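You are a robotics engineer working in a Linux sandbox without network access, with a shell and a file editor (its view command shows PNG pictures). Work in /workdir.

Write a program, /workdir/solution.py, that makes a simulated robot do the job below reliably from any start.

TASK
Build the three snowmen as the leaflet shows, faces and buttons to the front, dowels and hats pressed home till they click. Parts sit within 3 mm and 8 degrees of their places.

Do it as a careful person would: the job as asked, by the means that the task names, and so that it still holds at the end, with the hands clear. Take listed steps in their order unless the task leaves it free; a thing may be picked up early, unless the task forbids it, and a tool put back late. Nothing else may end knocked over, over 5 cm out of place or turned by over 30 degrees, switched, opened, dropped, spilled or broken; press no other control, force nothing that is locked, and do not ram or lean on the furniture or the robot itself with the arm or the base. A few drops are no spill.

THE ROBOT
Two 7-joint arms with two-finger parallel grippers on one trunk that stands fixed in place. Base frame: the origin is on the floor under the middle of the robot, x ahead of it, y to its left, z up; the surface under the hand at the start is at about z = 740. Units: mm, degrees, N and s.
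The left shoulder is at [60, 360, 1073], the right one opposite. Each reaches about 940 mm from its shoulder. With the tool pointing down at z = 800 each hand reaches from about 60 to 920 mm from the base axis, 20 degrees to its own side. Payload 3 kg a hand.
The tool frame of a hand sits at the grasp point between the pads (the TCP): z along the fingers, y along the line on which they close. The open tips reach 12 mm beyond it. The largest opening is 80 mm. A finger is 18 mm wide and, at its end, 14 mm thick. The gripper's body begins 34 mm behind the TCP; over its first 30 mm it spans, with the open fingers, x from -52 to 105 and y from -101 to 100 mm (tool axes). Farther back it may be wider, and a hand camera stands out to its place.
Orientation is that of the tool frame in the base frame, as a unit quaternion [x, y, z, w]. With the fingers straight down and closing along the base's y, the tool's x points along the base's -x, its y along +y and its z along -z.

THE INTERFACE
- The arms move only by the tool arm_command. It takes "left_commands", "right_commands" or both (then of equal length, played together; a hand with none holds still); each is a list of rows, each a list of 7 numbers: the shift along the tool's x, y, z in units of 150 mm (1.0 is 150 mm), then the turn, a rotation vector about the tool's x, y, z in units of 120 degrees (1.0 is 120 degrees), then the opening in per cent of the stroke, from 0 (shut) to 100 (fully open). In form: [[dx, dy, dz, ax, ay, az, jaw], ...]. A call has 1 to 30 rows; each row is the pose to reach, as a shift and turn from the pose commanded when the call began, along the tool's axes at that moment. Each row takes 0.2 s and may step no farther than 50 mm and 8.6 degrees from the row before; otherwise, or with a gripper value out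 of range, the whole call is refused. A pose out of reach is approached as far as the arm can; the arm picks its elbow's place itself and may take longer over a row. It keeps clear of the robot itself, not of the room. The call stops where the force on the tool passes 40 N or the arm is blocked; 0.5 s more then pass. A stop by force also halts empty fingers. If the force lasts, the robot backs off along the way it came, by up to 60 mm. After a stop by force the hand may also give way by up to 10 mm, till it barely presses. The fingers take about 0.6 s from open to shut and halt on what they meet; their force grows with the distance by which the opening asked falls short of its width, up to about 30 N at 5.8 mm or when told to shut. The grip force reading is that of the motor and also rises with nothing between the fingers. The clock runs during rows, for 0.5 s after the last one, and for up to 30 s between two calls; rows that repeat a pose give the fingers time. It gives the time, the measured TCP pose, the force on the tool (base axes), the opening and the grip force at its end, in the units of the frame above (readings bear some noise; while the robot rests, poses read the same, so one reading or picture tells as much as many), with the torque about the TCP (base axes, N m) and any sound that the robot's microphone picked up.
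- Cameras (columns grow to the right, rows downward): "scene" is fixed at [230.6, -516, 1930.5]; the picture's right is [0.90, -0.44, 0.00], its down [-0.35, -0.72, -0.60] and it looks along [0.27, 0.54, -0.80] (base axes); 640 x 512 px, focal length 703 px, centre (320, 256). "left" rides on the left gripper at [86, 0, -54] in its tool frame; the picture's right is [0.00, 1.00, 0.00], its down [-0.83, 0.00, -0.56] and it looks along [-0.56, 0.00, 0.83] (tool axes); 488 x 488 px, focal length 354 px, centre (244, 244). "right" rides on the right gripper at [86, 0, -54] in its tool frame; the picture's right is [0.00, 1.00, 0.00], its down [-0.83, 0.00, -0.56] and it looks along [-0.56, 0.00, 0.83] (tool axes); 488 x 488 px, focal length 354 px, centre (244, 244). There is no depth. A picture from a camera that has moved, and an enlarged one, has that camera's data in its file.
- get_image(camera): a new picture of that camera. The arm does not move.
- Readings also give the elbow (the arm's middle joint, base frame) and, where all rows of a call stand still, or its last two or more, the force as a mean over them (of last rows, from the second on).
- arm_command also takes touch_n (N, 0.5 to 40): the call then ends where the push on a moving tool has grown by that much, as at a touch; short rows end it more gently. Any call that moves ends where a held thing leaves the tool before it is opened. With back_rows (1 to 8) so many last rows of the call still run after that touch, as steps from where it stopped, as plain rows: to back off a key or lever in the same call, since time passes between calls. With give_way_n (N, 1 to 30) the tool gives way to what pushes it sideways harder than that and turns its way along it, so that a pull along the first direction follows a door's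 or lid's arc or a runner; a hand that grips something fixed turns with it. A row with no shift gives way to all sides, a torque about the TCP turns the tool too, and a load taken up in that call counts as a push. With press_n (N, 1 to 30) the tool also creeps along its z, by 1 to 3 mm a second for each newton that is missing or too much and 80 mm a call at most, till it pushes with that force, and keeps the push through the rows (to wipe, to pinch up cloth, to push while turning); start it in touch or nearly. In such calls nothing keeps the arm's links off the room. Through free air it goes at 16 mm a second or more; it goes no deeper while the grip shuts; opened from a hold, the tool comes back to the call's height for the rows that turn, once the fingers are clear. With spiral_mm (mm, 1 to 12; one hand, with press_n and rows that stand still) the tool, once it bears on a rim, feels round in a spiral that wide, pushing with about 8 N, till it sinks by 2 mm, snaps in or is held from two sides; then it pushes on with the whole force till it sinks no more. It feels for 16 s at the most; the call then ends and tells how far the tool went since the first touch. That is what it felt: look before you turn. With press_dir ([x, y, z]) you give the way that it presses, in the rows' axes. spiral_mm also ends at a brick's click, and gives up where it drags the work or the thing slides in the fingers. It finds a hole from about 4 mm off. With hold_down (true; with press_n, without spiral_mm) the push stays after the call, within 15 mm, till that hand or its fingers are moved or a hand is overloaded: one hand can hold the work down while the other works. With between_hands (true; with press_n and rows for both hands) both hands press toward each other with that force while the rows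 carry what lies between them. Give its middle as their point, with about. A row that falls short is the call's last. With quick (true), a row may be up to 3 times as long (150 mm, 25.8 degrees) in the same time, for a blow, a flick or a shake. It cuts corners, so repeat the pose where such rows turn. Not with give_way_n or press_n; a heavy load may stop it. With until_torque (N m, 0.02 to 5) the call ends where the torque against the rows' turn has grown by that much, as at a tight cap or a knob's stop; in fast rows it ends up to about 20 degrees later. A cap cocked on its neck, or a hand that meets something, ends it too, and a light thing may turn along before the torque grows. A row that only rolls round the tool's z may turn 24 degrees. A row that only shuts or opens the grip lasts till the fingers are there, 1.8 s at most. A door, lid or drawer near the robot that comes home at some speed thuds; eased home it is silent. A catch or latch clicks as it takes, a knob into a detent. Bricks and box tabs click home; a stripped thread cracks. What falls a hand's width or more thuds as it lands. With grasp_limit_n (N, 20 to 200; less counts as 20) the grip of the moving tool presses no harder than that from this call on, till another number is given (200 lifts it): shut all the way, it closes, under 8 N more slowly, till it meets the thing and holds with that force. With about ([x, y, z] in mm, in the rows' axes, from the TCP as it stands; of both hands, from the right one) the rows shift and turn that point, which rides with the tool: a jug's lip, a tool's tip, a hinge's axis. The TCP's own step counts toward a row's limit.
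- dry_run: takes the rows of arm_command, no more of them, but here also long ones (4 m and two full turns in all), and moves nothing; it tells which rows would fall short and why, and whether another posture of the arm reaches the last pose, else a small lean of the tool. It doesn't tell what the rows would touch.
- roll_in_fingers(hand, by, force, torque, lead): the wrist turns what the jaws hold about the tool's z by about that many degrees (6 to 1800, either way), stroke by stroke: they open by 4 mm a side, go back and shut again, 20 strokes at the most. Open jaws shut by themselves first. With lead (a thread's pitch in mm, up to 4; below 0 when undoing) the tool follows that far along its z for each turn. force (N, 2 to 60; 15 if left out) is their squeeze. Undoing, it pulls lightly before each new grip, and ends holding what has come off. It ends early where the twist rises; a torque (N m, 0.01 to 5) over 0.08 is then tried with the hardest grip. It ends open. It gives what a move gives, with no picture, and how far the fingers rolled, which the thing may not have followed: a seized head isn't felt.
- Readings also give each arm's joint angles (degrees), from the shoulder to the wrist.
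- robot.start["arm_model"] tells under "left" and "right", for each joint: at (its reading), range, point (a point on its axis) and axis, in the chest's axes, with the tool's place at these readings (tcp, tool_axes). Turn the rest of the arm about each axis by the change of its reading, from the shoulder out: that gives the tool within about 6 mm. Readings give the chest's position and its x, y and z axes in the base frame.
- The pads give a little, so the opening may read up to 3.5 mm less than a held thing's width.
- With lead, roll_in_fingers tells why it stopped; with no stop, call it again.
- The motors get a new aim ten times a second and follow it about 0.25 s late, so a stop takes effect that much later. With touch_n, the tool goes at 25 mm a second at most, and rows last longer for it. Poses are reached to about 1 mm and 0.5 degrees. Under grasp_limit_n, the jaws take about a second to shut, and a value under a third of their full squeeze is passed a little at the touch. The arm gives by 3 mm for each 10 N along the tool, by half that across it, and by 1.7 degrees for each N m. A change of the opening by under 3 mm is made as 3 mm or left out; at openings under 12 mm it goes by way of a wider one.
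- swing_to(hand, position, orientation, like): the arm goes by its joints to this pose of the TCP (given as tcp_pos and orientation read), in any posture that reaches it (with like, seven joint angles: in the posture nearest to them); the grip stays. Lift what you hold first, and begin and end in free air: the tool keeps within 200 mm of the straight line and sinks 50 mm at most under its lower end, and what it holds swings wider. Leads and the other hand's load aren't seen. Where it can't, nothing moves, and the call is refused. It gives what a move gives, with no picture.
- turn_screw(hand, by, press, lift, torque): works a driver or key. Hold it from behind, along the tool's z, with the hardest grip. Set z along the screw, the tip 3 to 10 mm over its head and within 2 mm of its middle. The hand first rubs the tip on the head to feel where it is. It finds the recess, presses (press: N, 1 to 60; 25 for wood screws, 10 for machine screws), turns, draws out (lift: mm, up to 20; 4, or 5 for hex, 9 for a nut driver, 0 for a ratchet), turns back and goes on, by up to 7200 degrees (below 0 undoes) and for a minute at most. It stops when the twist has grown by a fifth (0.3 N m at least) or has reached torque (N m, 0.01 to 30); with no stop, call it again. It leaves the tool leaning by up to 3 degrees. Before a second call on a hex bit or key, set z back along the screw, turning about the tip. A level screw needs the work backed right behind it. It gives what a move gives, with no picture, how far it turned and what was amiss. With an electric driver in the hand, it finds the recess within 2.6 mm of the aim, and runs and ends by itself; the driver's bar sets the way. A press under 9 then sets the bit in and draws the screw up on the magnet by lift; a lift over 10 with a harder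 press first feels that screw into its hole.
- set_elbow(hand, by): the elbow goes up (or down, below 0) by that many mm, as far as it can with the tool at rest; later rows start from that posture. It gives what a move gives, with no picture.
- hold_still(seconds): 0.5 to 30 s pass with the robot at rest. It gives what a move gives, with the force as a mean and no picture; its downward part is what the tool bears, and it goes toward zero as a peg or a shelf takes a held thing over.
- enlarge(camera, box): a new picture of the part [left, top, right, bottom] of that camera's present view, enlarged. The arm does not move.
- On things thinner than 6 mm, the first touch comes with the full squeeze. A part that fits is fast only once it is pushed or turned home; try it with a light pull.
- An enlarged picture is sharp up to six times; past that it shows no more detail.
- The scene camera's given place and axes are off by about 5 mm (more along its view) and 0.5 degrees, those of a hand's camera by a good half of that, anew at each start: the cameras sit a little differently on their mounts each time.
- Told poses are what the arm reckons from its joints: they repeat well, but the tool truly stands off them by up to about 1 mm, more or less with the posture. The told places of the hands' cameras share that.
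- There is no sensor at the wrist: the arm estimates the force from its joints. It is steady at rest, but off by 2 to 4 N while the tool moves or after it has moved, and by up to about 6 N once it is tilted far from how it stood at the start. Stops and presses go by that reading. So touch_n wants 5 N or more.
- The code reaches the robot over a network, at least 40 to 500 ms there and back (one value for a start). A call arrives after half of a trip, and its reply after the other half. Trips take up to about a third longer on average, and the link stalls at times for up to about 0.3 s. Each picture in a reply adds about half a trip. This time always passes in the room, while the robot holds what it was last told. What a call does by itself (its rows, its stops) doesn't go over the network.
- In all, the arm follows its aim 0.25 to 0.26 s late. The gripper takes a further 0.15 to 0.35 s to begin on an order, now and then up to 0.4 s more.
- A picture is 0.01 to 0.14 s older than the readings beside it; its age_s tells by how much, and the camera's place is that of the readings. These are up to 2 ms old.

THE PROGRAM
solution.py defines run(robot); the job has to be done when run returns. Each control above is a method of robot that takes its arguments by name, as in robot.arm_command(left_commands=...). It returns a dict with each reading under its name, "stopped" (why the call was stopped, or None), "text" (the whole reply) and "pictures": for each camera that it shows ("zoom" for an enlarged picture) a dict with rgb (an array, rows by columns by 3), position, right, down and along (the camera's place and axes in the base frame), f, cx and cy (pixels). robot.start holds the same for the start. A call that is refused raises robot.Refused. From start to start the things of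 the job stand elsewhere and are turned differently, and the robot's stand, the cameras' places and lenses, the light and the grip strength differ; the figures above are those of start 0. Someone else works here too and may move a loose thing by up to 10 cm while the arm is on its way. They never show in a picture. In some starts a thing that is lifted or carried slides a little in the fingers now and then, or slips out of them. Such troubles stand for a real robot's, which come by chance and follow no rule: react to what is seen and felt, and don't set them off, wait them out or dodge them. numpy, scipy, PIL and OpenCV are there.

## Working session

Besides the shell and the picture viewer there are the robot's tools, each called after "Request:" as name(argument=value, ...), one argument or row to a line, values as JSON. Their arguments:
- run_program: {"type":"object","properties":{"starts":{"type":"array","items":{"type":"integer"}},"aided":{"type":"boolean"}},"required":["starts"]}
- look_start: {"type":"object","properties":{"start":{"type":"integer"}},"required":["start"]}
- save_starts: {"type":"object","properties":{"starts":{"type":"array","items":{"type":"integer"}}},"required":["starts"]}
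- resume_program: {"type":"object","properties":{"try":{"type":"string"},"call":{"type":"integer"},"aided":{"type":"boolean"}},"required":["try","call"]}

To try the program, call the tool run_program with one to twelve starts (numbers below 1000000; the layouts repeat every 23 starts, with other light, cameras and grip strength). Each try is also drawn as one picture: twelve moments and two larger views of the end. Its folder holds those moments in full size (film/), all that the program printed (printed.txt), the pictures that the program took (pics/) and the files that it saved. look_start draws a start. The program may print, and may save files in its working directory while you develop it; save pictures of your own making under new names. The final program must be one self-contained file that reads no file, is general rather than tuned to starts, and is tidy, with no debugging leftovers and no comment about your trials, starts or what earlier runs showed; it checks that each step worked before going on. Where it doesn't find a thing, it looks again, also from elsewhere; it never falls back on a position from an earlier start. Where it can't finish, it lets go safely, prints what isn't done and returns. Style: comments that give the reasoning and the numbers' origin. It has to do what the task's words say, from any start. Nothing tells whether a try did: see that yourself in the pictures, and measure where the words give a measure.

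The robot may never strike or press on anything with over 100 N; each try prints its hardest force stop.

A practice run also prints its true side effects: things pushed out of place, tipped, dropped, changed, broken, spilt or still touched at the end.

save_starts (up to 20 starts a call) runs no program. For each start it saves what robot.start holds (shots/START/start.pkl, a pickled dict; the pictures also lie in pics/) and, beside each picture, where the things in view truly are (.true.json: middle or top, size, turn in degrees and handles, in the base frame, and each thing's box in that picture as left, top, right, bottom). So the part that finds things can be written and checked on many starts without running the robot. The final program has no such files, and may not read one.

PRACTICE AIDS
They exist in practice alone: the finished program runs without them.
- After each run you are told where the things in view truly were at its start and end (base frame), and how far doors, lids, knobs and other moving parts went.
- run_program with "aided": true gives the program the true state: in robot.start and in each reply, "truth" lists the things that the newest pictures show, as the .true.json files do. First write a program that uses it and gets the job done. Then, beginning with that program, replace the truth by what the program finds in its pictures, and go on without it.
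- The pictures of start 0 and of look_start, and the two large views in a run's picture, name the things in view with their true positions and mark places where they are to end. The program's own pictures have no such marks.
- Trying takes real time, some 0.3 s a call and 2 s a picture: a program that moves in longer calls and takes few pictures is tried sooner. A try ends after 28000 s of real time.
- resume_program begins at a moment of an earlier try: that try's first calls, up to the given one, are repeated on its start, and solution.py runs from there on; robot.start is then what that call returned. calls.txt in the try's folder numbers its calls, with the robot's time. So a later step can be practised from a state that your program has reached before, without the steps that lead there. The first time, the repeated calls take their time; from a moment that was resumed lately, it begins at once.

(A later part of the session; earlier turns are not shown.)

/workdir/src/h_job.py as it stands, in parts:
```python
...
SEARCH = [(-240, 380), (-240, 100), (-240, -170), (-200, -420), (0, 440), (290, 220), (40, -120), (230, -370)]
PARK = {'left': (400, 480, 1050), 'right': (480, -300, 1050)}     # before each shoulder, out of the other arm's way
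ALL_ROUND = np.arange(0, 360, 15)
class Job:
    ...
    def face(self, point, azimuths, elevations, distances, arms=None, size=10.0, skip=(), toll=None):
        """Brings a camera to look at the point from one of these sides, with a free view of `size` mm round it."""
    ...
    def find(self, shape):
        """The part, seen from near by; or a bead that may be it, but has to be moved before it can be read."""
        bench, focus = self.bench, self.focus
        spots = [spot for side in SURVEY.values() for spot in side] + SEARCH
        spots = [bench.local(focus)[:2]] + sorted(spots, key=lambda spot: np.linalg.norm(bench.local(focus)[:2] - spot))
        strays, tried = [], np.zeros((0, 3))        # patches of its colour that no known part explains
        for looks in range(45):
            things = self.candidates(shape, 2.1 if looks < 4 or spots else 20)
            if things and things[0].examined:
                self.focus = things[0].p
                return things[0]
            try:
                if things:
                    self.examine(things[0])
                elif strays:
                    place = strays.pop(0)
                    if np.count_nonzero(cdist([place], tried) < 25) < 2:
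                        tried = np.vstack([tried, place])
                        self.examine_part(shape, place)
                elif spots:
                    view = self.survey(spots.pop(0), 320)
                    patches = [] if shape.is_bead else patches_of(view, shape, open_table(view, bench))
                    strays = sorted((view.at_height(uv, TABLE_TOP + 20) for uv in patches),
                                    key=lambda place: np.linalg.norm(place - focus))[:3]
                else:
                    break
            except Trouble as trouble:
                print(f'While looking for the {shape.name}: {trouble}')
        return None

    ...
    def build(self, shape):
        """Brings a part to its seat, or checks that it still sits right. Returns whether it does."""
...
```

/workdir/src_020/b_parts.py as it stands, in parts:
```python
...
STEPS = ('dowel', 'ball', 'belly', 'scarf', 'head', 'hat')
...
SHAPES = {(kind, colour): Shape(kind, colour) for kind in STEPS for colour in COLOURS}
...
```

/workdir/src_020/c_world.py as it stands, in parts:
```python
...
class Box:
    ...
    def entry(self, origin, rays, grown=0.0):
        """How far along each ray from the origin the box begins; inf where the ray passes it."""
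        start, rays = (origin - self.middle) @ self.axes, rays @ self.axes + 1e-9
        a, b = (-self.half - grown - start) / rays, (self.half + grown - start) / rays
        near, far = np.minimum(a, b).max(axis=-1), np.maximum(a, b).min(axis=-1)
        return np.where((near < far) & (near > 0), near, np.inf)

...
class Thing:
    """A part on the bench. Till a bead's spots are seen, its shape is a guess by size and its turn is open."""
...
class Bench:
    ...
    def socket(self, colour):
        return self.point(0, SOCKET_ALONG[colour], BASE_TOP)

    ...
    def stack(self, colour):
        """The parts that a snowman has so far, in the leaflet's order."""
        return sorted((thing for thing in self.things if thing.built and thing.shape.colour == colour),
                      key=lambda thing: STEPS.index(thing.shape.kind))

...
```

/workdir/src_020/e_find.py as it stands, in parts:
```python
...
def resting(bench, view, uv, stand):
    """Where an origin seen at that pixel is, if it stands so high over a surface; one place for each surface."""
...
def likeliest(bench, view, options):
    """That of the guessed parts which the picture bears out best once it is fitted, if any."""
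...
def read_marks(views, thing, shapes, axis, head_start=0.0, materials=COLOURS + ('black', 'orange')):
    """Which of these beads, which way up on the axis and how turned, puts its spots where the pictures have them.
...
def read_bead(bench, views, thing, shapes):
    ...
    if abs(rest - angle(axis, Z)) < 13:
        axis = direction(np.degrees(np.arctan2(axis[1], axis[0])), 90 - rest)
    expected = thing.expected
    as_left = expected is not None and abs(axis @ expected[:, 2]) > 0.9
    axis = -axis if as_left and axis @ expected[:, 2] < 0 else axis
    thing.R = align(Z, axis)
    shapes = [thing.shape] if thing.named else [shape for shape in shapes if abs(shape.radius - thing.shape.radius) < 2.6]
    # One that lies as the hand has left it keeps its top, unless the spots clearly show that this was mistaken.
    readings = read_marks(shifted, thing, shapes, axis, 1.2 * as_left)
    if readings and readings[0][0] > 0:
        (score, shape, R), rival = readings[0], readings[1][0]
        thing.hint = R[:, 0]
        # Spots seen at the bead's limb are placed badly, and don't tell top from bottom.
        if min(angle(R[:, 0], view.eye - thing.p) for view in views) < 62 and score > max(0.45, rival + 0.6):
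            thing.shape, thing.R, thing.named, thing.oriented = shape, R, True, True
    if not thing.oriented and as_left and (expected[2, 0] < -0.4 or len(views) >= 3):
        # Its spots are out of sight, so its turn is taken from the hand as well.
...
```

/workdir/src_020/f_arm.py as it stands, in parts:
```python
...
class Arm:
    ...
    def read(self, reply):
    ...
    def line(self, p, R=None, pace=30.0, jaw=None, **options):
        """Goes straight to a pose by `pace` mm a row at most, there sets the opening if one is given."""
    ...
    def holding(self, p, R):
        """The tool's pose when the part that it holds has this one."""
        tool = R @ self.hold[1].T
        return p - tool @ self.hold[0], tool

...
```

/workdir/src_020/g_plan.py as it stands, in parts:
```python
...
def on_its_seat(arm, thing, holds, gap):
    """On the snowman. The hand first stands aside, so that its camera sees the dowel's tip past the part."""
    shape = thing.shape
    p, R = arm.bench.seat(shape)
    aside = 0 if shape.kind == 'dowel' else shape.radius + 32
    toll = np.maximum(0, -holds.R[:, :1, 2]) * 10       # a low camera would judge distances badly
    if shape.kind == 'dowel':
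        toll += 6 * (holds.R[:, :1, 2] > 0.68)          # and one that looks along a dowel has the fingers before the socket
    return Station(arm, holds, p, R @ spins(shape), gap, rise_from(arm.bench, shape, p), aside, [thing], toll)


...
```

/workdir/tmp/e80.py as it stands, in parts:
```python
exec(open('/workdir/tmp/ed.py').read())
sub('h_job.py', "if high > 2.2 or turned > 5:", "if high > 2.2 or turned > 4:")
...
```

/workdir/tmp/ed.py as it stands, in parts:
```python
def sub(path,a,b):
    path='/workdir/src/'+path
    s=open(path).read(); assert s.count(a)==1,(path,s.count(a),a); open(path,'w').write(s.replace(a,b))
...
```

```bash
cd /workdir && cat src/00_head.py src/a_kin.py src/b_parts.py src/c_world.py
```

```text
"""Builds the three bead snowmen of the leaflet.

Order (the leaflet's): dowels, balls, bellies, scarves, heads, hats, each colour on its own socket.
Every part is found in the hand cameras' pictures, taken with a grasp that a collision model shows
to be free both where the part lies and where it goes, measured again in the fingers, set in place
and checked. A part that lies the wrong way for that is first set down better on a free spot.
Units: mm, degrees, N.
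"""
from collections import namedtuple
from contextlib import suppress
from copy import copy
from itertools import product

import cv2
import numpy as np
from scipy.optimize import least_squares
from scipy.sparse.csgraph import dijkstra
from scipy.spatial import ConvexHull
from scipy.spatial.distance import cdist
from scipy.spatial.transform import Rotation
from scipy.special import expit

X, Y, Z = np.eye(3)


# ---------------------------------------------------------------- geometry

def unit(v):
    v = np.asarray(v, float)
    return v / np.maximum(np.linalg.norm(v, axis=-1, keepdims=True), 1e-9)


def turn(axis, degrees):
    """Rotation matrices about an axis; takes one angle or many."""
    vector = np.asarray(degrees, float)[..., None] * unit(axis)
    matrices = Rotation.from_rotvec(vector.reshape(-1, 3), degrees=True).as_matrix()
    return matrices.reshape(vector.shape[:-1] + (3, 3))


def turn_between(a, b):
    """Rotation vector (degrees, base axes) that takes orientation a to orientation b."""
    relative = b @ np.swapaxes(a, -1, -2)
    vector = Rotation.from_matrix(relative.reshape(-1, 3, 3)).as_rotvec(degrees=True)
    return vector.reshape(relative.shape[:-2] + (3,))


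def align(a, b):
    """The least rotations that take directions a to directions b."""
    axis = np.cross(a, b)
    return turn(axis + 1e-7 * np.cross(a, (0.6, 0.8, 0.01)), angle(a, b))


def upright(R):
    """The nearest orientation whose z points straight up."""
    return align(R[:, 2], Z) @ R


def angle(a, b):
    return np.degrees(np.arccos(np.clip(np.sum(unit(a) * unit(b), axis=-1), -1, 1)))


def grid(*values):
    """All combinations of the values, as one flat array for each."""
    return [array.ravel() for array in np.meshgrid(*values, indexing='ij')]


class Chain:
    """Kinematics of one arm, from the model that the robot tells. Works on many postures at once."""

    def __init__(self, model, chest_position, chest_axes):
        chest = np.array(chest_axes, float).T
        self.at = np.array(model['at'], float)
        self.low, self.high = np.array(model['range'], float).T
        self.points = np.array(model['point']) @ chest.T + chest_position
        self.axes = unit(np.array(model['axis']) @ chest.T)
        self.tcp = chest @ model['tcp'] + chest_position
        self.tool_axes = Rotation.from_matrix(chest @ np.array(model['tool_axes']).T).as_matrix()
        self.cross = np.array([np.cross(np.eye(3), axis) for axis in self.axes])

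    def links(self, q):
        """Rigid motion (rotations, shifts) of each link away from the model's own posture."""
        change = np.radians(np.atleast_2d(q) - self.at)[..., None, None]
        local = np.eye(3) + np.sin(change) * self.cross + (1 - np.cos(change)) * (self.cross @ self.cross)
        R, t = np.empty_like(local), np.empty(local.shape[:3])
        last_R, last_t = np.eye(3), np.zeros(3)
        for i, point in enumerate(self.points):
            R[:, i] = last_R @ local[:, i]
            t[:, i] = last_t + last_R @ point - R[:, i] @ point
            last_R, last_t = R[:, i], t[:, i]
        return R, t

    def tool(self, q):
        R, t = self.links(q)
        return R[:, 6] @ self.tcp + t[:, 6], R[:, 6] @ self.tool_axes

    def solve(self, q, p, R, rounds=25, keep=0.0):
        """Damped least squares from postures q to tool poses (p, R), `keep` degrees inside the joint ranges.

        Returns the postures and what they miss the poses by (mm; a degree counts as 3.5 mm).
        """
        q = np.atleast_2d(q).astype(float)
        low, high = self.low + keep, self.high - keep
        for i in range(rounds + 1):
            LR, Lt = self.links(q)
            tcp = LR[:, 6] @ self.tcp + Lt[:, 6]
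            error = np.hstack([p - tcp, 200 * np.radians(turn_between(LR[:, 6] @ self.tool_axes, R))])
            miss = np.linalg.norm(error, axis=1)
            if i == rounds or miss.max() < 0.05:
                return q, miss
            axes = np.einsum('nijk,ik->nij', LR, self.axes)
            arms = tcp[:, None] - np.einsum('nijk,ik->nij', LR, self.points) - Lt
            J = np.concatenate([np.cross(axes, arms), 200 * axes], axis=2)
            for _ in range(2):
                system = np.swapaxes(J, 1, 2) @ J + 30 * np.eye(6)
                step = np.degrees(J @ np.linalg.solve(system, error[..., None]))[..., 0]
                J = J * ~((q <= low) & (step < 0) | (q >= high) & (step > 0))[..., None]
            step /= np.maximum(1, np.abs(step).max(axis=1, keepdims=True) / 25)
            q = np.clip(q + step, low, high)


# ---------------------------------------------------------------- the kit

COLOURS = ('red', 'green', 'blue')
BEADS = ('ball', 'belly', 'head')
STEPS = ('dowel', 'ball', 'belly', 'scarf', 'head', 'hat')

# Sizes of the kit's parts, measured in enlarged pictures.
SOCKET_ALONG = {'red': 86.5, 'green': -3.5, 'blue': -86.5}     # from the middle of the base, to its left
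SOCKET_RING, SOCKET_DEPTH = 12.0, 15.0                         # radius of the painted ring; depth of the hole
DOWEL_LENGTH = {'red': 155.0, 'green': 137.0, 'blue': 120.0}
DOWEL_RADIUS, DOWEL_PAINT = 4.0, 32.0
BEAD_DIAMETER = {'red': (55, 45, 36), 'green': (47, 38, 31), 'blue': (39, 32, 27)}
BEAD_FLAT, BEAD_MOUTH = 0.89, 6.15                             # height over diameter; radius of the countersink
SCARF_RADIUS, SCARF_HEIGHT = {'red': 18.0, 'green': 15.8, 'blue': 14.0}, 8.0
HAT_SIZE = {'red': (19.3, 12.0, 26.0), 'green': (17.6, 10.9, 23.5), 'blue': (15.9, 9.7, 21.0)}  # brim, crown, height
HAT_BRIM = 3.0


def circle(radius, count):
    return radius * direction(np.arange(count) * 360 / count, 0)


def dome(count):
    """Directions spread evenly over the upper half of a sphere, along a spiral of golden angles."""
    return direction(137.508 * np.arange(count), np.degrees(np.arcsin(np.arange(count) / count)))


def direction(azimuth, elevation):
    a, e = np.radians(azimuth), np.radians(elevation)
    return np.stack(np.broadcast_arrays(np.cos(e) * np.cos(a), np.cos(e) * np.sin(a), np.sin(e)), axis=-1)


class Piece:
    """A convex solid of revolution of one material, from its profile of (height, radius) pairs."""

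    def __init__(self, material, profile):
        self.material, self.profile = material, profile
        self.span = profile[0][0], profile[-1][0]
        self.points = np.vstack([circle(r, 40) + h * Z for h, r in profile])

    def raised(self, by):
        return Piece(self.material, [(h + by, r) for h, r in self.profile])


def disc(material, radius):
    return [Piece(material, [(0, radius), (0.01, radius)])]


class Shape:
    """One part of the kit. Its frame has z up along the hole and, for beads, x out of the face.

    pieces: what it looks like; balls: spheres (x, y, z, radius) that stand for it in collision tests;
    low, high: its ends along z; grips: (height, width) where the fingers can close on it;
    rests: the tilts at which it lies still on a table; marks: (material, place) of a bead's spots.
    """

    def __init__(self, kind, colour):
        self.kind, self.colour, self.name = kind, colour, f'{colour} {kind}'
        self.is_bead, self.clicks, self.is_soft = kind in BEADS, kind in ('dowel', 'hat'), kind == 'scarf'
        {'dowel': self.dowel, 'scarf': self.scarf, 'hat': self.hat}.get(kind, self.bead)()
        self.painted = [piece for piece in self.pieces if piece.material]
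        self.points = np.vstack([piece.points for piece in self.pieces])
        self.low, self.high = self.points[:, 2].min(), self.points[:, 2].max()
        self.balls = np.array(self.balls, float)
        self.radius = self.points[:, 0].max()

    def stand(self, R):
        """Height of the origin over the surface that the part lies on, when turned so."""
        return -(R[..., 2, :] @ self.points.T).min(axis=-1)

    def dowel(self):
        """The origin is the middle of the painted tip."""
        r, top = DOWEL_RADIUS, DOWEL_PAINT / 2
        foot = top - DOWEL_LENGTH[self.colour]
        self.pieces = [Piece(None, [(foot, r - 1.2), (foot + 1.5, r), (-top, r)]),
                       Piece(self.colour, [(-top, r), (top - 2.5, r), (top, r - 1.8)])]
        self.balls = [(0, 0, h, r + 0.3) for h in np.linspace(foot + r + 0.3, top - r, 26)]
        self.grips, self.rests = [(height, 2 * r) for height in (0, -20, -50, -80)], [90]

    def scarf(self):
        r, h = SCARF_RADIUS[self.colour], SCARF_HEIGHT / 2
        self.pieces = [Piece(self.colour, [(-h, r - 1.8), (1.8 - h, r), (h - 1.8, r), (h, r - 1.8)])]
        self.balls = [(*point, h) for point in circle(r - h, 12)]
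        self.grips, self.rests = [(0, 2 * r)], [0]

    def hat(self):
        """The origin is the middle of the crown's black upper part."""
        brim, crown, height = HAT_SIZE[self.colour]
        band = HAT_BRIM + 0.35 * (height - HAT_BRIM)
        low = -(band + height) / 2
        self.pieces = [Piece('hat', [(low, brim), (low + HAT_BRIM, brim)]),
                       Piece(self.colour, [(low + HAT_BRIM, crown), (low + band, crown)]),
                       Piece('hat', [(low + band, crown - 0.3), (low + height - 0.8, crown + 0.2),
                                     (low + height, crown - 0.6)])]
        self.balls = [(0, 0, low + height / 2, min(crown, height / 2))]
        self.balls += [(*point + (low + 1.5) * Z, 1.5) for point in circle(brim - 1.5, 28)]
        self.balls += [(*point + (low + height - 4) * Z, 4) for point in circle(crown - 3.7, 8)]
        self.grips = [(0, 2 * crown), (low + HAT_BRIM / 2, 2 * brim)]
        self.rests = [0, 90 + np.degrees(np.arctan2(brim - crown, height - HAT_BRIM)), 180]

    def bead(self):
        """A sphere about the origin, cut flat at both ends. Its side is faceted, so it also rests aslant."""
        r = BEAD_DIAMETER[self.colour][BEADS.index(self.kind)] / 2
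        angles = np.linspace(-1, 1, 17) * np.arcsin(BEAD_FLAT)
        self.pieces = [Piece('white', list(zip(r * np.sin(angles), r * np.cos(angles))))]
        self.balls = [(0, 0, 0, r)]
        self.grips, self.rests = [(0, 2 * r)], [0, 42, 67, 90, 113, 138, 180]
        spots = {'ball': [(0, 9)], 'belly': [(0, 36), (0, 9), (0, -17)], 'head': [(-45, -2), (45, -2)]}[self.kind]
        self.marks = [(self.colour, (r + 1.2) * direction(*spot)) for spot in spots]
        if self.kind == 'head':
            self.marks += [('black', (r + 1) * direction(side, 19.3)) for side in (-22, 22)]
            self.marks += [('orange', (r + 4.2) * direction(0, -2))]
            self.balls += [(r + 2, 0, 0, 3), (r + 6, 0, 0, 2), (r + 10, 0, 0, 1.5)]


SHAPES = {(kind, colour): Shape(kind, colour) for kind in STEPS for colour in COLOURS}
BEAD_SHAPES = [shape for shape in SHAPES.values() if shape.is_bead]


# ---------------------------------------------------------------- the bench, and what may collide

class Box:
    """A box from its x, y and z ranges, turned by `lean` degrees about y through its middle."""

    def __init__(self, x, y, z, lean=0.0):
        ranges = np.array([x, y, z], float)
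        self.middle, self.half, self.axes = ranges.mean(axis=1), np.abs(np.diff(ranges)[:, 0]) / 2, turn(Y, lean)

    def distance(self, points):
        """Distance of points from the box; below zero inside it."""
        beyond = np.abs((points - self.middle) @ self.axes) - self.half
        outside = np.maximum(beyond, 0)
        return np.sqrt(np.einsum('...i,...i', outside, outside)) + np.minimum(beyond.max(axis=-1), 0)

    def entry(self, origin, rays, grown=0.0):
        """How far along each ray from the origin the box begins; inf where the ray passes it."""
        start, rays = (origin - self.middle) @ self.axes, rays @ self.axes + 1e-9
        a, b = (-self.half - grown - start) / rays, (self.half + grown - start) / rays
        near, far = np.minimum(a, b).max(axis=-1), np.maximum(a, b).min(axis=-1)
        return np.where((near < far) & (near > 0), near, np.inf)

    def grid(self, spacing=np.inf):
        """Its corners, and points along its edges."""
        ticks = [np.linspace(-1, 1, 2 + int(2 * half / spacing)) for half in self.half]
        points = np.stack(np.meshgrid(*ticks), axis=-1).reshape(-1, 3)
        return self.middle + (points[(np.abs(points) == 1).sum(axis=1) >= 2] * self.half) @ self.axes.T


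# The fixed furniture, measured in pictures from the middle of the snowmen's base (x back, y left).
TABLE_TOP, BOARD_TOP, BASE_TOP = 740.0, 749.0, 770.0
SURFACES = [Box((-1000, 1000), (-1500, 1500), (0, TABLE_TOP)),
            Box((-113, 210), (-440, 440), (0, BOARD_TOP)),
            Box((-40, 40), (-133, 137), (0, BASE_TOP)),
            *(Box((137, 153), (y - 8, y + 8), (0, 756)) for y in (-70, 0, 70))]  # the scarves' stands
RACK_TOP, RACK_FLOOR, RACK_HOLES = 772.0, 753.0, (-379.5, -319.5, -259.5)
RACK = Box((127, 163), (-407, -231), (0, RACK_TOP))
DOOR = Box((-358, 433), (-828, -757), (0, 2100))      # it stands open along the table's right end
OBSTACLES = [RACK, DOOR,
             Box((-53, 53), (98, 135), (0, 759)),                             # stops round the base
             Box((-53, 53), (-131, -96), (0, 759)),
             Box((-21, 21), (-146, 150), (0, 759)),
             Box((-1000, 1000), (524, 900), (0, 2500)),                       # left wall
             Box((433, 900), (-1500, 1500), (0, 2500)),                       # back wall
             Box((-325, -180), (-872, -696), (960, 1080)),                    # the door's levers
             Box((303, 363), (-292, 135), (712, 1012), lean=28.7),            # leaflet
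             Box((265, 500), (-1500, 300), (1020, 1115)),                     # chalk shelf
             Box((-700, 60), (425, 600), (1255, 1350)),                       # coat pegs
             Box((225, 430), (265, 465), (0, 775)),                           # crumpled cloth
             Box((235, 400), (325, 410), (0, 805)),
             Box((262, 400), (305, 430), (0, 848)),
             Box((-20, 430), (-900, -455), (0, 790))]                         # towel
TABLE_RANGE = np.array([(-375, 430), (-620, 520)])

# The hand in its tool frame: the spans that the robot tells, refined from pictures.
HAND = [Box((-20.5, 20.5), (-101, 101), (-56, -34)), Box((-26, 26), (-101, 101), (-80, -56)),
        Box((-32, 32), (-104, 101), (-107, -80)), Box((-45, 45), (-45, 45), (-160, -107)),
        Box((-32, 32), (-104, 84), (-145, -107)), Box((-52, -20), (-16, 16), (-80, -44)),
        Box((81, 105), (-13, 13), (-76, -52), lean=-34),                      # camera
        Box((28, 84), (-5, 5), (-86.5, -76.5), lean=-22)]                     # its stalk
HAND_POINTS = np.vstack([box.grid(30) for box in HAND])
CAMERA_PLACE, CAMERA_LEAN = np.array([86.0, 0, -54]), 34.2
WIDEST = 80.0
TRUNK = np.array([(0, 0, z, 70.0) for z in range(700, 1300, 50)])


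def fingers(gap):
    """The two fingertips and the two finger bodies at that opening."""
    return [Box(x, side * (gap / 2 + np.array(y)), z) for side in (-1, 1)
            for x, y, z in [((-9, 9), (0, 14), (-6, 12)), ((-10.5, 10.5), (3, 26), (-34, -6))]]


def hand_axes(azimuth, pitch, roll=0.0):
    """Tool axes with the camera's side toward `azimuth` and the fingers leaning that way by `pitch`."""
    return turn(Z, azimuth) @ turn(X, roll) @ turn(-Y, pitch) @ np.diag([1.0, -1, -1])


def carried(balls, p, R):
    """Spheres (x, y, z, radius) given in a frame, at one or many poses of that frame."""
    centres = np.asarray(p)[..., None, :] + balls[:, :3] @ np.swapaxes(R, -1, -2)
    return np.concatenate([centres, np.broadcast_to(balls[:, 3:], centres.shape[:-1] + (1,))], axis=-1)


def between(balls, others):
    """Least distance of each set of spheres (n, m, 4) from the other spheres."""
    flat = balls.reshape(-1, 4)
    apart = cdist(flat[:, :3], others[:, :3]) - flat[:, 3:] - others[:, 3]
    return apart.reshape(len(balls), -1).min(axis=1, initial=FAR)


FAR = 60.0      # clearances beyond this are of no interest


class Thing:
    """A part on the bench. Till a bead's spots are seen, its shape is a guess by size and its turn is open."""

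    def __init__(self, shape, p, R):
        self.shape, self.p, self.R = shape, p, R
        self.named = self.oriented = not shape.is_bead
        self.built = self.clicked = False
        self.pixel = np.inf         # pixel size (mm) of the finest picture that has placed it
        self.hint = None            # the way its face seemed to look in a distant picture
        self.expected = None        # the orientation in which the hand has set it down
        self.examined = False       # whether it has been looked at closely where it now lies
        self.moves = 0              # how often it has been set down anew
        self.hemmed_in = False      # whether a search for a free grasp has failed on it before

    def is_standing_dowel(self):
        return self.shape.kind == 'dowel' and self.R[2, 2] > 0.95

    def balls(self):
        return carried(self.shape.balls if self.oriented else self.shape.balls[:1], self.p, self.R)


class Bench:
    """Where the base and the parts are."""

    def __init__(self):
        self.origin, self.axes = np.zeros(3), np.eye(3)
        self.things = []

    def local(self, points):
        return (points - self.origin) @ self.axes

    def point(self, x, y, z):
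        return self.origin + self.axes @ np.array([x, y, z], float)

    def socket(self, colour):
        return self.point(0, SOCKET_ALONG[colour], BASE_TOP)

    def ground(self, points):
        """Height of the surface under the points."""
        xy = self.local(points)[..., :2]
        return np.max([(box.middle[2] + box.half[2]) * (np.abs(xy - box.middle[:2]) < box.half[:2]).all(axis=-1)
                       for box in SURFACES], axis=0)

    def on_table(self, points):
        xy = self.local(points)[..., :2]
        return ((xy > TABLE_RANGE[:, 0]) & (xy < TABLE_RANGE[:, 1])).all(axis=-1)

    def seat(self, shape):
        """The pose that the leaflet gives a part; a bead's face looks to the base's front."""
        below = [SHAPES[kind, shape.colour] for kind in STEPS[1:STEPS.index(shape.kind)]]
        foot = -SOCKET_DEPTH if shape.kind == 'dowel' else sum(part.high - part.low for part in below)
        return self.socket(shape.colour) + (foot - shape.low) * Z, self.axes @ turn(Z, 180)

    def known(self, shape):
        return next((thing for thing in self.things if thing.named and thing.shape is shape), None)

    def stack(self, colour):
        """The parts that a snowman has so far, in the leaflet's order."""
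        return sorted((thing for thing in self.things if thing.built and thing.shape.colour == colour),
                      key=lambda thing: STEPS.index(thing.shape.kind))

    def engaged(self, thing, depth=2.0):
        """Whether a part is on its dowel, or a dowel in its socket, by that many mm at least."""
        shape, seat = thing.shape, self.seat(thing.shape)[0]
        mouth = BASE_TOP if shape.kind == 'dowel' else BASE_TOP - SOCKET_DEPTH + DOWEL_LENGTH[shape.colour]
        return np.linalg.norm((thing.p - seat)[:2]) < 7 and seat[2] - 8 < thing.p[2] < mouth - shape.low - depth

    def balls(self, skip=()):
        return np.vstack([np.zeros((0, 4))] + [thing.balls() for thing in self.things if thing not in skip])

    def room(self, balls, boxes=SURFACES + OBSTACLES):
        """Least distance of each set of spheres (n, m, 4) from the furniture."""
        centres, radii = self.local(balls[..., :3]), balls[..., 3]
        middles = centres.mean(axis=1)
        extent = (np.linalg.norm(centres - middles[:, None], axis=2) + radii).max(axis=1)
        least = np.full(len(balls), FAR)
        for box in boxes:
            near = box.distance(middles) - extent < least
            least[near] = np.minimum(least[near], (box.distance(centres[near]) - radii[near]).min(axis=1))
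        return least

    def hand_room(self, p, R, gap, skip=()):
        """Least distance of the hand, at each pose, from the furniture and the parts."""
        boxes = HAND + fingers(gap)
        points = np.vstack([HAND_POINTS] + [box.grid(10) for box in boxes[len(HAND):]])
        least = self.room(carried(np.column_stack([points, np.zeros(len(points))]), p, R))
        balls = self.balls(skip)
        pose, ball = np.nonzero(cdist(p - 55 * R[:, :, 2], balls[:, :3]) - balls[:, 3] < 140 + least[:, None])
        local = np.einsum('ni,nij->nj', balls[ball, :3] - p[pose], R[pose])
        np.minimum.at(least, pose, np.min([box.distance(local) for box in boxes], axis=0) - balls[ball, 3])
        return least
```

```bash
cd /workdir && cat src/d_vision.py; cat tmp/chk.py; awk 'length > 125 {print FILENAME": "FNR": "length}' src/*.py
```

```text
# ---------------------------------------------------------------- pictures

# Tones as (log red/green, log blue/green), which shade changes little; lit and shaded samples of each.
TONES = {
    'white': [(0.04, -0.06), (0.09, -0.16), (-0.07, -0.06)],
    'wood': [(0.18, -0.36), (0.25, -0.50), (0.33, -0.66), (0.37, -0.43), (0.47, -0.55), (0.30, -0.30)],
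    'mat': [(-0.41, -0.22), (-0.48, -0.02), (-0.27, -0.16)],
    'red': [(0.55, -0.04), (0.75, -0.05), (0.95, -0.15), (0.72, -0.22)],
    'green': [(-0.28, -0.43), (-0.22, -0.65), (-0.40, -0.55), (-0.17, -0.36)],
    'blue': [(-0.30, 0.35), (-0.16, 0.20), (-0.45, 0.50)],
    'orange': [(0.60, -0.72), (0.75, -0.70), (0.72, -0.95)],
}
NEUTRAL = np.full(3, 200.0)         # a white part in full light
BOARD_TINT = (1.21, 1.0, 0.70)      # the work board's colour beside that of a white part


def sample(image, uv):
    """The image's values at pixel positions (..., 2), interpolated."""
    flat = np.ascontiguousarray(uv.reshape(-1, uv.shape[-2], 2), np.float32)
    values = cv2.remap(image, flat, None, cv2.INTER_LINEAR, borderMode=cv2.BORDER_REPLICATE)
    return values.reshape(uv.shape[:-1] + image.shape[2:])


class View:
    """A picture, its camera, and what each pixel seems to be made of."""

    def __init__(self, picture, mount=np.zeros(6), white=NEUTRAL):
        self.f = picture['f']
        self.centre = np.array([picture['cx'], picture['cy']]) - 0.5
        self.told = np.array(picture['position']), Rotation.from_matrix(
            np.column_stack([picture['right'], picture['down'], picture['along']])).as_matrix()
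        self.remount(mount)
        self.rgb = cv2.GaussianBlur(picture['rgb'].astype(np.float32), (0, 0), 0.9) * np.float32(NEUTRAL / white)
        self.size = np.array(self.rgb.shape[1::-1])
        self.robot = np.zeros(self.rgb.shape[:2], np.uint8)      # pixels that the robot hides
        self.hide(np.zeros((0, 4)))
        log = np.log(self.rgb + 2)
        a, b = log[..., 0] - log[..., 1], log[..., 2] - log[..., 1]
        apart = {name: np.min([(a - ta) ** 2 + (b - tb) ** 2 for ta, tb in tones], axis=0)
                 for name, tones in TONES.items()}
        nearest = np.min(list(apart.values()), axis=0)
        like = {name: np.exp((nearest - d) / 0.02) for name, d in apart.items()}
        total = sum(like.values())
        self.share = {name: value / total for name, value in like.items()}
        # Black parts read 25 to 60 where the white fingers read 200; shaded beads and wood are brighter.
        self.light = log.max(axis=2)
        dark = expit((np.log(62) - self.light) / 0.13)
        self.share['black'] = dark * (1 - sum(self.share[name] for name in COLOURS))
        self.share['white'] *= 1 - dark
        # A hat is grey: the dark base and the shadows have over 16 more red than blue, and the mat over 9
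        # more green than red. Where it is quite grey, as on its lit top, it reads up to 100.
        red, green, blue = np.moveaxis(self.rgb, 2, 0)
        grey = expit((14 - np.abs(red - blue - 2)) / 2) * expit((9 - green + red) / 1.5)
        limit = np.clip(65 * np.exp(3 * (0.15 - a + b)), 60, 100)
        self.share['hat'] = grey * expit((np.log(limit) - self.light) / 0.13)

    def remount(self, mount):
        """Applies the mount's error: a shift (mm) and a turn (degrees) in the camera's own axes."""
        position, axes = self.told
        self.eye = position + axes @ mount[:3]
        self.axes = axes @ Rotation.from_rotvec(mount[3:], degrees=True).as_matrix()

    def project(self, points):
        local = (points - self.eye) @ self.axes
        return self.centre + self.f * local[..., :2] / np.maximum(local[..., 2:], 1)

    def ray(self, uv):
        uv = (np.asarray(uv, float) - self.centre) / self.f
        return unit(np.concatenate([uv, np.ones_like(uv[..., :1])], axis=-1) @ self.axes.T)

    def at_height(self, uv, z):
        ray = self.ray(uv)
        return self.eye + ray * (z - self.eye[2]) / np.minimum(ray[..., 2:], -1e-3)

    def pixel(self, point):
        """Size of a pixel (mm) at that point."""
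        return (point - self.eye) @ self.axes[:, 2] / self.f

    def discs(self, image, balls, values):
        """Fills the outlines of spheres, the nearer ones last."""
        local = (balls[:, :3] - self.eye) @ self.axes
        distance = np.linalg.norm(local, axis=1)
        for i in np.argsort(-distance):
            if local[i, 2] > max(balls[i, 3], 0.3 * distance[i]):
                radius = self.f * balls[i, 3] * distance[i] / local[i, 2] ** 2
                middle = np.rint(self.project(balls[i, :3])).astype(int).tolist()
                cv2.circle(image, middle, int(radius + 1), float(values[i]), -1)

    def hide(self, balls):
        """From now on, what lies behind these spheres counts as hidden."""
        self.front = np.full(self.robot.shape, np.inf, np.float32)
        self.discs(self.front, balls, np.linalg.norm(balls[:, :3] - self.eye, axis=1) - 0.7 * balls[:, 3])
        self.front[self.robot > 0] = 0

    def shows(self, points):
        """Which points fall in the picture and aren't hidden."""
        uv = np.rint(self.project(points)).astype(int)
        inside = ((uv >= 1) & (uv < self.size - 1)).all(axis=-1)
        uv = np.clip(uv, 0, self.size - 1)
        return inside & (self.front[uv[..., 1], uv[..., 0]] > np.linalg.norm(points - self.eye, axis=-1))

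    def blobs(self, material, within=True):
        """The patches of a material, each as an array of its pixels' positions."""
        count, labels, stats, _ = cv2.connectedComponentsWithStats(
            ((self.share[material] > 0.5) & (self.robot == 0) & within).astype(np.uint8))
        return [np.argwhere(labels[top:top + rows, left:left + columns] == label)[:, ::-1] + (left, top)
                for label, (left, top, columns, rows, area) in enumerate(stats) if label and area >= 6]

    def paint(self, image, points, value):
        """Fills the convex outline of the points; returns the indices of its corners."""
        uv = np.clip(self.project(points), -5000, 5000).astype(np.float32)
        corners = cv2.convexHull(uv, returnPoints=False)[:, 0]
        cv2.fillConvexPoly(image, np.rint(uv[corners] * 8).astype(np.int32), value, shift=3)
        return corners

    def draw(self, pieces, p, R):
        """The pieces from far to near, a picture of their numbers (from 1), and their outlines in space."""
        eye = R[:, 2] @ (self.eye - p)
        pieces = sorted(pieces, key=lambda piece: -abs(eye - np.clip(eye, *piece.span)))
        labels, loops = np.zeros_like(self.robot), []
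        for label, piece in enumerate(pieces, 1):
            points = p + piece.points @ R.T
            corners = self.paint(labels, points, label)
            loops.append(points[np.append(corners, corners[0])])
        return pieces, labels, loops

    def match(self, pieces, p, R):
        """How much of the part is in sight, and how much of that has the part's colours (0 to 1 each)."""
        pieces, labels, _ = self.draw(pieces, p, R)
        shown, shares = [], []
        for label, piece in enumerate(pieces, 1):
            if piece.material:
                points = p + piece.points @ R.T
                shown.append(self.shows(points).mean())
                share = self.share[piece.material][
                    (labels == label) & (self.front > np.linalg.norm(points.mean(axis=0) - self.eye))]
                # The root of the area gives a small piece, such as a hat's band, its say.
                shares.append((share.sum() / max(len(share), 1), np.sqrt(len(share)) + 1e-6))
        return np.mean(shown), np.average([share for share, _ in shares], weights=[size for _, size in shares])

    def cover(self, pieces, p, R):
        """By how many square mm the part's colours outweigh all others inside its outline."""
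        pieces, labels, _ = self.draw(pieces, p, R)
        labels *= self.front > np.linalg.norm(p - self.eye)
        return self.pixel(p) ** 2 * sum((2 * self.share[piece.material][labels == label] - 1).sum()
                                        for label, piece in enumerate(pieces, 1))

    def outline(self, pieces, p, R, count=64):
        """Per piece: its material, points on its visible outline, and their outward normals across the view."""
        pieces, labels, loops = self.draw(pieces, p, R)
        materials = np.array(['nothing'] + [str(piece.material) for piece in pieces])
        step = max(0.6, 1.5 * self.pixel(p))
        for label, (piece, loop) in enumerate(zip(pieces, loops), 1):
            run = np.append(0, np.cumsum(np.linalg.norm(np.diff(self.project(loop), axis=0), axis=1)))
            at = (np.arange(count)[:, None] + [0.5, 0.3, 0.7]) * run[-1] / count
            points, before, after = np.stack([np.interp(at.T, run, column) for column in loop.T], axis=-1)
            normals = unit(np.cross(after - before, points - self.eye))
            normals *= np.sign(np.sum(normals * (points - loop.mean(axis=0))))
            sides = points + np.array([-step, step])[:, None, None] * normals
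            uv = np.clip(np.rint(self.project(sides)).astype(int), 0, self.size - 1)
            inner, outer = labels[uv[..., 1], uv[..., 0]]
            keep = self.shows(sides).all(axis=0) & (inner == label) & (materials[outer] != materials[label])
            if keep.any():
                yield piece.material, points[keep], normals[keep]

    def edges(self, material, points, normals, reach):
        """How far along each normal the picture's edge lies, and how clear it is (0 to 1).

        An edge counts where the material ends. Of any other, such as bare wood on wood, only its step in tone shows.
        """
        pixel = self.pixel(points.mean(axis=0))
        reach = max(reach, 2.5 * pixel)
        step = max(0.7 * pixel, reach / 16)
        n = int(np.ceil(reach / step))
        offsets = np.arange(-n - 3, n + 4) * step
        uv = self.project(points[:, None] + offsets[:, None] * normals[:, None])
        rgb = sample(self.rgb, uv)
        slope = np.linalg.norm(rgb[:, 2:] - rgb[:, :-2], axis=2)
        if material in self.share:
            share = sample(self.share[material], uv)
            clear = np.clip((share[:, :-6] - share[:, 6:]) / 0.5, 0, 1)
        else:
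            wide = np.linalg.norm(rgb[:, 5:-1] - rgb[:, 1:-5], axis=2) / (rgb[:, 3:-3].mean(axis=2) + 20)
            clear = np.clip(wide / 0.2, 0, 1)
        if material is None:
            # Bare wood is neither painted nor dark, unlike the ring and the hole right behind a dowel's foot.
            paint = sum(sample(self.share[colour], uv[:, :-6]) for colour in COLOURS)
            clear *= (1 - paint) * expit((rgb[:, :-6].max(axis=2) - 45) / 6)
        score = clear * np.sqrt(slope[:, 2:-2]) * np.exp(-0.7 * (offsets[3:-3] / reach) ** 2)
        best, rows = score.argmax(axis=1), np.arange(len(points))
        near = slope[rows[:, None], best[:, None] + np.arange(5)]
        near = (near - near.min(axis=1, keepdims=True)) ** 2 + 1e-6
        return offsets[best + 3] + step * (near @ np.arange(-2, 3)) / near.sum(axis=1), clear[rows, best]


Fit = namedtuple('Fit', 'p R support swell')


def fit(pieces, p, R, views, reach=4.0, slack=(50, 50, 50), slack_axes=np.eye(3), tilt_slack=0.01,
        pivot=0.0, swell_slack=0.2):
    """Moves a part from pose (p, R) till its outline lies on the pictures' edges.

    The slacks tell how far the start is to be trusted: the place of the point `pivot` mm up its axis
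    (mm along slack_axes), its tilt (degrees) and its size (mm). Returns the pose, the share of the
    outline that the pictures bear out, and by how much the outline is wider than the part's.
    """
    anchor, axis0, swell, support = p + pivot * R[:, 2], R[:, 2], 0.0, 0.0
    for reach in reach * np.array([1, 0.7, 0.45, 0.3, 0.2]):
        rows, wanted, weights, good = [], [], [], []
        for view in views:
            tolerance = max(0.4, view.pixel(p))
            for material, points, normals in view.outline(pieces, p, R):
                offsets, clear = view.edges(material, points + swell * normals, normals, max(reach, 1.0))
                rows.append(np.column_stack([normals, np.radians(np.cross(points - p, normals)), 1 + 0 * clear]))
                wanted.append(offsets)
                weights.append(clear ** 2 * (0.4 / tolerance) ** 2)
                good.append(clear * (np.abs(offsets) < 1.5 * tolerance))
        if sum(map(len, rows)) < 12:
            return Fit(p, R, 0.0, 0.0)
        rows, wanted, weights = np.vstack(rows), np.concatenate(wanted), np.concatenate(weights)
        support = np.concatenate(good).mean()
        # The trust in the start, as further equations in the shift, the turn and the swell.
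        prior = np.zeros((8, 7))
        prior[:3, :6] = slack_axes.T @ np.hstack([np.eye(3), np.radians(np.cross(np.eye(3), pivot * R[:, 2]).T)])
        prior[3:7, 3:], prior[7, 3:6] = np.eye(4), R[:, 2]
        pull = np.r_[(anchor - p - pivot * R[:, 2]) @ slack_axes, np.degrees(np.cross(R[:, 2], axis0)), -swell, 0]
        trust = 1 / np.r_[slack, [tilt_slack] * 3, swell_slack, 0.1]
        prior, pull, change = prior * trust[:, None], pull * trust, np.zeros(7)
        for scale in np.maximum(np.array([1, 0.5, 0.25, 0.25]) * reach, 0.7):
            # Errors along an outline are alike, so a point counts as one of 0.7 mm, not of 0.1 mm.
            w = weights / (1 + ((wanted - rows @ change) / scale) ** 2) ** 2 / 0.7 ** 2
            change = np.linalg.solve(rows.T @ (w[:, None] * rows) + prior.T @ prior,
                                     rows.T @ (w * wanted) + prior.T @ pull)
        p, swell = p + change[:3], swell + change[6]
        R = Rotation.from_rotvec(change[3:6], degrees=True).as_matrix() @ R
    return Fit(p, R, support, swell)
import dis,builtins,types,ast
src=open('/workdir/solution.py').read();code=compile(src,'s','exec');g={};exec(code,g);used=set()
def walk(c):
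    for i in dis.get_instructions(c):
        if i.opname in('LOAD_GLOBAL','LOAD_NAME','LOAD_ATTR','LOAD_METHOD'): used.add(i.argval)
        if i.opname=='LOAD_GLOBAL' and i.argval not in g and not hasattr(builtins,i.argval): print('undefined',i.argval,c.co_name)
    for k in c.co_consts:
        if isinstance(k,types.CodeType): walk(k)
walk(code)
print('unused:',[n for n in g if n not in used and not n.startswith('_') and n!='run'],[n.name for n in ast.walk(ast.parse(src)) if isinstance(n,ast.FunctionDef) and n.name not in used and not n.name.startswith('_') and n.name!='run'])
src/e_find.py: 183: 127
src/h_job.py: 77: 130
```

```bash
cd /workdir && sed -n 181,185p src/e_find.py; sed -n 76,78p src/h_job.py; awk 'length > 120 {print FILENAME": "FNR": "length": "$0}' src/*.py
```

```text
    for shapes in [[SHAPES['hat', colour] for colour in COLOURS]] + [[SHAPES['scarf', colour]] for colour in COLOURS]:
        for uv in patches_of(view, shapes[0], free):
            yield likeliest(bench, view, [Thing(shape, place - (shape.low + shape.high) / 2 * Z, np.eye(3)) for shape in shapes
                                          for place in resting(bench, view, uv, (shape.high - shape.low) / 2)])

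        views, spread = [], np.array([-20, 0, 20])
        for azimuth, elevation, distance in (0, 82, 380), (90, 60, 270), (0, 56, 200), (-90, 60, 270), (0, 40, 300), (0, 75, 230):
            middle = self.bench.point(0, 0, BASE_TOP)
src/e_find.py: 183: 127:             yield likeliest(bench, view, [Thing(shape, place - (shape.low + shape.high) / 2 * Z, np.eye(3)) for shape in shapes
src/e_find.py: 308: 121:     return sorted(((score.max(), shape, R[score.argmax()]) for score, shape, R in readings), key=lambda entry: -entry[0])
src/e_find.py: 340: 122:     shapes = [thing.shape] if thing.named else [shape for shape in shapes if abs(shape.radius - thing.shape.radius) < 2.6]
src/f_arm.py: 272: 121:         """Grips a soft part with about 2 N. Where the fingers overshoot or press too little, they open and try again."""
src/g_plan.py: 60: 121:     """A toll for a clearance (mm): none from 6 mm on, and more than a second grasp costs where it is next to nothing."""
src/g_plan.py: 145: 124:         toll += 6 * (holds.R[:, :1, 2] > 0.68)          # and one that looks along a dowel has the fingers before the socket
src/h_job.py: 60: 123:         """The rings in a start picture. Where they don't show, the hands step to the right, but not as far as the door."""
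src/h_job.py: 77: 130:         for azimuth, elevation, distance in (0, 82, 380), (90, 60, 270), (0, 56, 200), (-90, 60, 270), (0, 40, 300), (0, 75, 230):
src/h_job.py: 197: 123:             arm = self.face(thing.p, ALL_ROUND, (30, 42, 60), (165, 220), size=thing.shape.radius, skip=[thing], toll=toll)
src/h_job.py: 400: 121:                     thing.clicked = 'snap' in arm.line(*arm.holding(seat - beyond * Z, R), pace=2, touch_n=force)['text']
src/h_job.py: 609: 121:             if len(stack) == STEPS.index(kind) and all(self.build(top.shape) for top in stack[-1:] if top.shape.is_bead):
```

```bash
cd /workdir && cat > tmp/e81.py <<'EOF'
exec(open('/workdir/tmp/ed.py').read())
sub('e_find.py', """            yield likeliest(bench, view, [Thing(shape, place - (shape.low + shape.high) / 2 * Z, np.eye(3)) for shape in shapes
                                          for place in resting(bench, view, uv, (shape.high - shape.low) / 2)])
""", """            yield likeliest(bench, view, [Thing(shape, place - (shape.low + shape.high) / 2 * Z, np.eye(3))
                                          for shape in shapes
                                          for place in resting(bench, view, uv, (shape.high - shape.low) / 2)])
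""")
sub('e_find.py', """    return sorted(((score.max(), shape, R[score.argmax()]) for score, shape, R in readings), key=lambda entry: -entry[0])
""", """    readings = [(score.max(), shape, R[score.argmax()]) for score, shape, R in readings]
    return sorted(readings, key=lambda reading: -reading[0])
""")
sub('e_find.py', """    shapes = [thing.shape] if thing.named else [shape for shape in shapes if abs(shape.radius - thing.shape.radius) < 2.6]
""", """    alike = [shape for shape in shapes if abs(shape.radius - thing.shape.radius) < 2.6]
""")
sub('e_find.py', "readings = read_marks(shifted, thing, shapes, axis, 1.2 * as_left)", "readings = read_marks(shifted, thing, [thing.shape] if thing.named else alike, axis, 1.2 * as_left)")
sub('f_arm.py', "Where the fingers overshoot or press too little, they open and try again.", "Where the fingers overshoot or press too little, they try again.")
sub('g_plan.py', "none from 6 mm on, and more than a second grasp costs where it is next to nothing.", "none from 6 mm on, and above that of a further grasp where it is next to nil.")
sub('g_plan.py', """    toll = np.maximum(0, -holds.R[:, :1, 2]) * 10       # a low camera would judge distances badly
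    if shape.kind == 'dowel':
        toll += 6 * (holds.R[:, :1, 2] > 0.68)          # and one that looks along a dowel has the fingers before the socket
""", """    # A low camera would judge distances badly, and one that looks along a dowel has the fingers before the socket.
    toll = np.maximum(0, -holds.R[:, :1, 2]) * 10
    if shape.kind == 'dowel':
        toll += 6 * (holds.R[:, :1, 2] > 0.68)
""")
sub('h_job.py', "Where they don't show, the hands step to the right, but not as far as the door.", "Where they don't show, the hands step to the right, but short of the door.")
sub('h_job.py', """        for azimuth, elevation, distance in (0, 82, 380), (90, 60, 270), (0, 56, 200), (-90, 60, 270), (0, 40, 300), (0, 75, 230):
""", """        for azimuth, elevation, distance in RING_VIEWS:
""")
sub('h_job.py', """PARK = {""", """# Headings, dips and distances from which a camera is calibrated; the last two are spares.
RING_VIEWS = [(0, 82, 380), (90, 60, 270), (0, 56, 200), (-90, 60, 270), (0, 40, 300), (0, 75, 230)]
PARK = {""")
sub('h_job.py', """            arm = self.face(thing.p, ALL_ROUND, (30, 42, 60), (165, 220), size=thing.shape.radius, skip=[thing], toll=toll)
""", """            arm = self.face(thing.p, ALL_ROUND, (30, 42, 60), (165, 220),
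                            size=thing.shape.radius, skip=[thing], toll=toll)
""")
sub('h_job.py', """                    thing.clicked = 'snap' in arm.line(*arm.holding(seat - beyond * Z, R), pace=2, touch_n=force)['text']
""", """                    reply = arm.line(*arm.holding(seat - beyond * Z, R), pace=2, touch_n=force)
                    thing.clicked = 'snap' in reply['text']
""")
sub('h_job.py', """            if len(stack) == STEPS.index(kind) and all(self.build(top.shape) for top in stack[-1:] if top.shape.is_bead):
                self.build(SHAPES[kind, colour])
""", """            if len(stack) == STEPS.index(kind):
                if all(self.build(top.shape) for top in stack[-1:] if top.shape.is_bead):
                    self.build(SHAPES[kind, colour])
""")
sub('h_job.py', """            except Trouble as trouble:
                print(f'The {shape.name}: {trouble}')
""", """            except (Trouble, self.robot.Refused) as trouble:
                print(f'The {shape.name}: {trouble}')
""")
sub('h_job.py', """    except Trouble as trouble:
        print(f'Stopped: {trouble}')
""", """    except (Trouble, robot.Refused) as trouble:
        print(f'Stopped: {trouble}')
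""")
EOF
python3 tmp/e81.py; awk 'length > 120 {print FILENAME": "FNR": "length": "$0}' src/*.py; ./mk.sh; cp -r src src_021; cat exp/dev.py
```

```text
unused: [] ['misses', 'clearness', 'fitted']
2272 solution.py

# ---- development wrapper
import pickle, traceback, time
np.set_printoptions(suppress=True,precision=1,linewidth=200)
LOG=[];LIMIT=[2200,14]
class Spy:
    def __init__(s,r): s.r=r; s.start=r.start; s.Refused=r.Refused; s.t=0; s.truth={}; s.note(r.start)
    def note(s,r):
        for t in r.get('truth') or []: s.truth[t['name']]=t
    def __getattr__(s,n):
        def f(**k):
            if s.t>LIMIT[0] or sum('TROUBLE' in l for l in DEV)>LIMIT[1]: raise RuntimeError('dev limit')
            try: r=getattr(s.r,n)(**k)
            except s.Refused as e:
                LOG.append((n,k,str(e))); note('   call',len(LOG),'REFUSED',e); raise
            s.t=r.get('t',s.t); s.note(r)
            LOG.append((n,k,dict(r,pictures={c:{a:b for a,b in p.items() if a!='rgb'} for c,p in (r.get('pictures') or {}).items()})))
            ex=[l for l in r['text'].split('\n') if l.startswith('heard')]
            if r.get('stopped') or ex: note('   call',len(LOG),n,'stopped:',(r.get('stopped') or '')[:60],ex)
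            return r
        return f
DEV=[]
def note(*a):
    s=' '.join(str(x) for x in a); DEV.append(s)
def wrap(cls,name,after=None):
    old=getattr(cls,name)
    def new(self,*a,**k):
        n0=len(LOG)
        try: r=old(self,*a,**k)
        except Trouble as e:
            note(f'[{n0}-{len(LOG)}] t{self.robot.t:.0f}',name,'TROUBLE',e); raise
        note(f'[{n0}-{len(LOG)}] t{self.robot.t:.0f}',name,after(self,r,*a,**k) if after else ''); return r
    setattr(cls,name,new)
def lean(R): return [int(round(x)) for x in(np.degrees(np.arctan2(R[1,0],R[0,0])),np.degrees(np.arctan2(R[2,0],-R[2,2])),90-angle(R[2],Y))]
def desc(j,t):
    s=f"{t.shape.name}{'' if t.named else '?'}{'' if t.oriented else '~'} {t.p} tilt {angle(t.R[:,2],Z):.1f} yaw {(np.degrees(np.arctan2(t.R[1,0],t.R[0,0]))+270)%360-180:.1f}"
    for n,x in j.robot.truth.items():
        w=n.split()
        if w[0]==t.shape.colour and t.shape.kind in w: s+=f" | T {x['centre']} {x['tilt']} {x['yaw']}"
    return s
wrap(Job,'calibrate',lambda j,r,a:f'{a.mount.round(2).tolist()} {j.bench.origin} {j.bench.axes[1,0]*57.3:.2f} white {a.white}')
wrap(Job,'survey',lambda j,r,*a:'; '.join(f"{t.shape.name}{j.bench.local(t.p).round().astype(int).tolist()}" for t in j.bench.things if not t.built))
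wrap(Job,'examine',lambda j,r,t:desc(j,t)+('' if t in j.bench.things else ' removed'))
wrap(Job,'grasp',lambda j,r,a,t,p:f'{t.shape.name} {a.side} {p.destination.__name__} cost {p.cost:.0f} {lean(p.pick.R)} hold {a.hold[0]} w {a.width}/{p.width}')
wrap(Job,'gauge_hold',lambda j,r,a,*x,**k:f'hold {a.hold[0]} axis {a.hold[1][:,2].round(3).tolist()} w {a.width} tool {lean(a.R)}')
wrap(Job,'sight_guide',lambda j,r,a,p:f'{r[0]} {r[1].round(3).tolist()}')
wrap(Job,'set_down',lambda j,r,a,g:'')
wrap(Job,'release',lambda j,r,*a:desc(j,r))
wrap(Job,'enter');wrap(Job,'lift');wrap(Job,'settle')
wrap(Job,'inspect',lambda j,r,t,a:desc(j,t)+f' high {t.p[2]-j.bench.seat(t.shape)[0][2]:.1f} {r}')
wrap(Job,'approach',lambda j,r,*a:f'cost {r.cost:.1f}')
wrap(Job,'lean_of',lambda j,r,t,a:desc(j,t)+f' lean {r:.1f}')
wrap(Job,'build',lambda j,r,s:f'{s.name} {r}')
SNAP={}
_observe=observe
def observe(bench,view,held=None):
    SNAP[len(LOG)]=[(t.shape.kind,t.shape.colour,t.p.copy(),t.R.copy(),t.named,t.oriented,t.built,t.pixel,t.examined) for t in bench.things]
    _observe(bench,view,held)
_run=run
def run(robot):
    try: _run(Spy(robot))
    except Exception: print(traceback.format_exc()[-300:])
    finally:
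        pickle.dump((dict(robot.start,pictures={c:{a:b for a,b in p.items() if a!='rgb'} for c,p in robot.start['pictures'].items()}),LOG),open('log.pkl','wb')); pickle.dump(SNAP,open('snap.pkl','wb')); open('dev.txt','w').write('\n'.join(DEV)+'\n')
```

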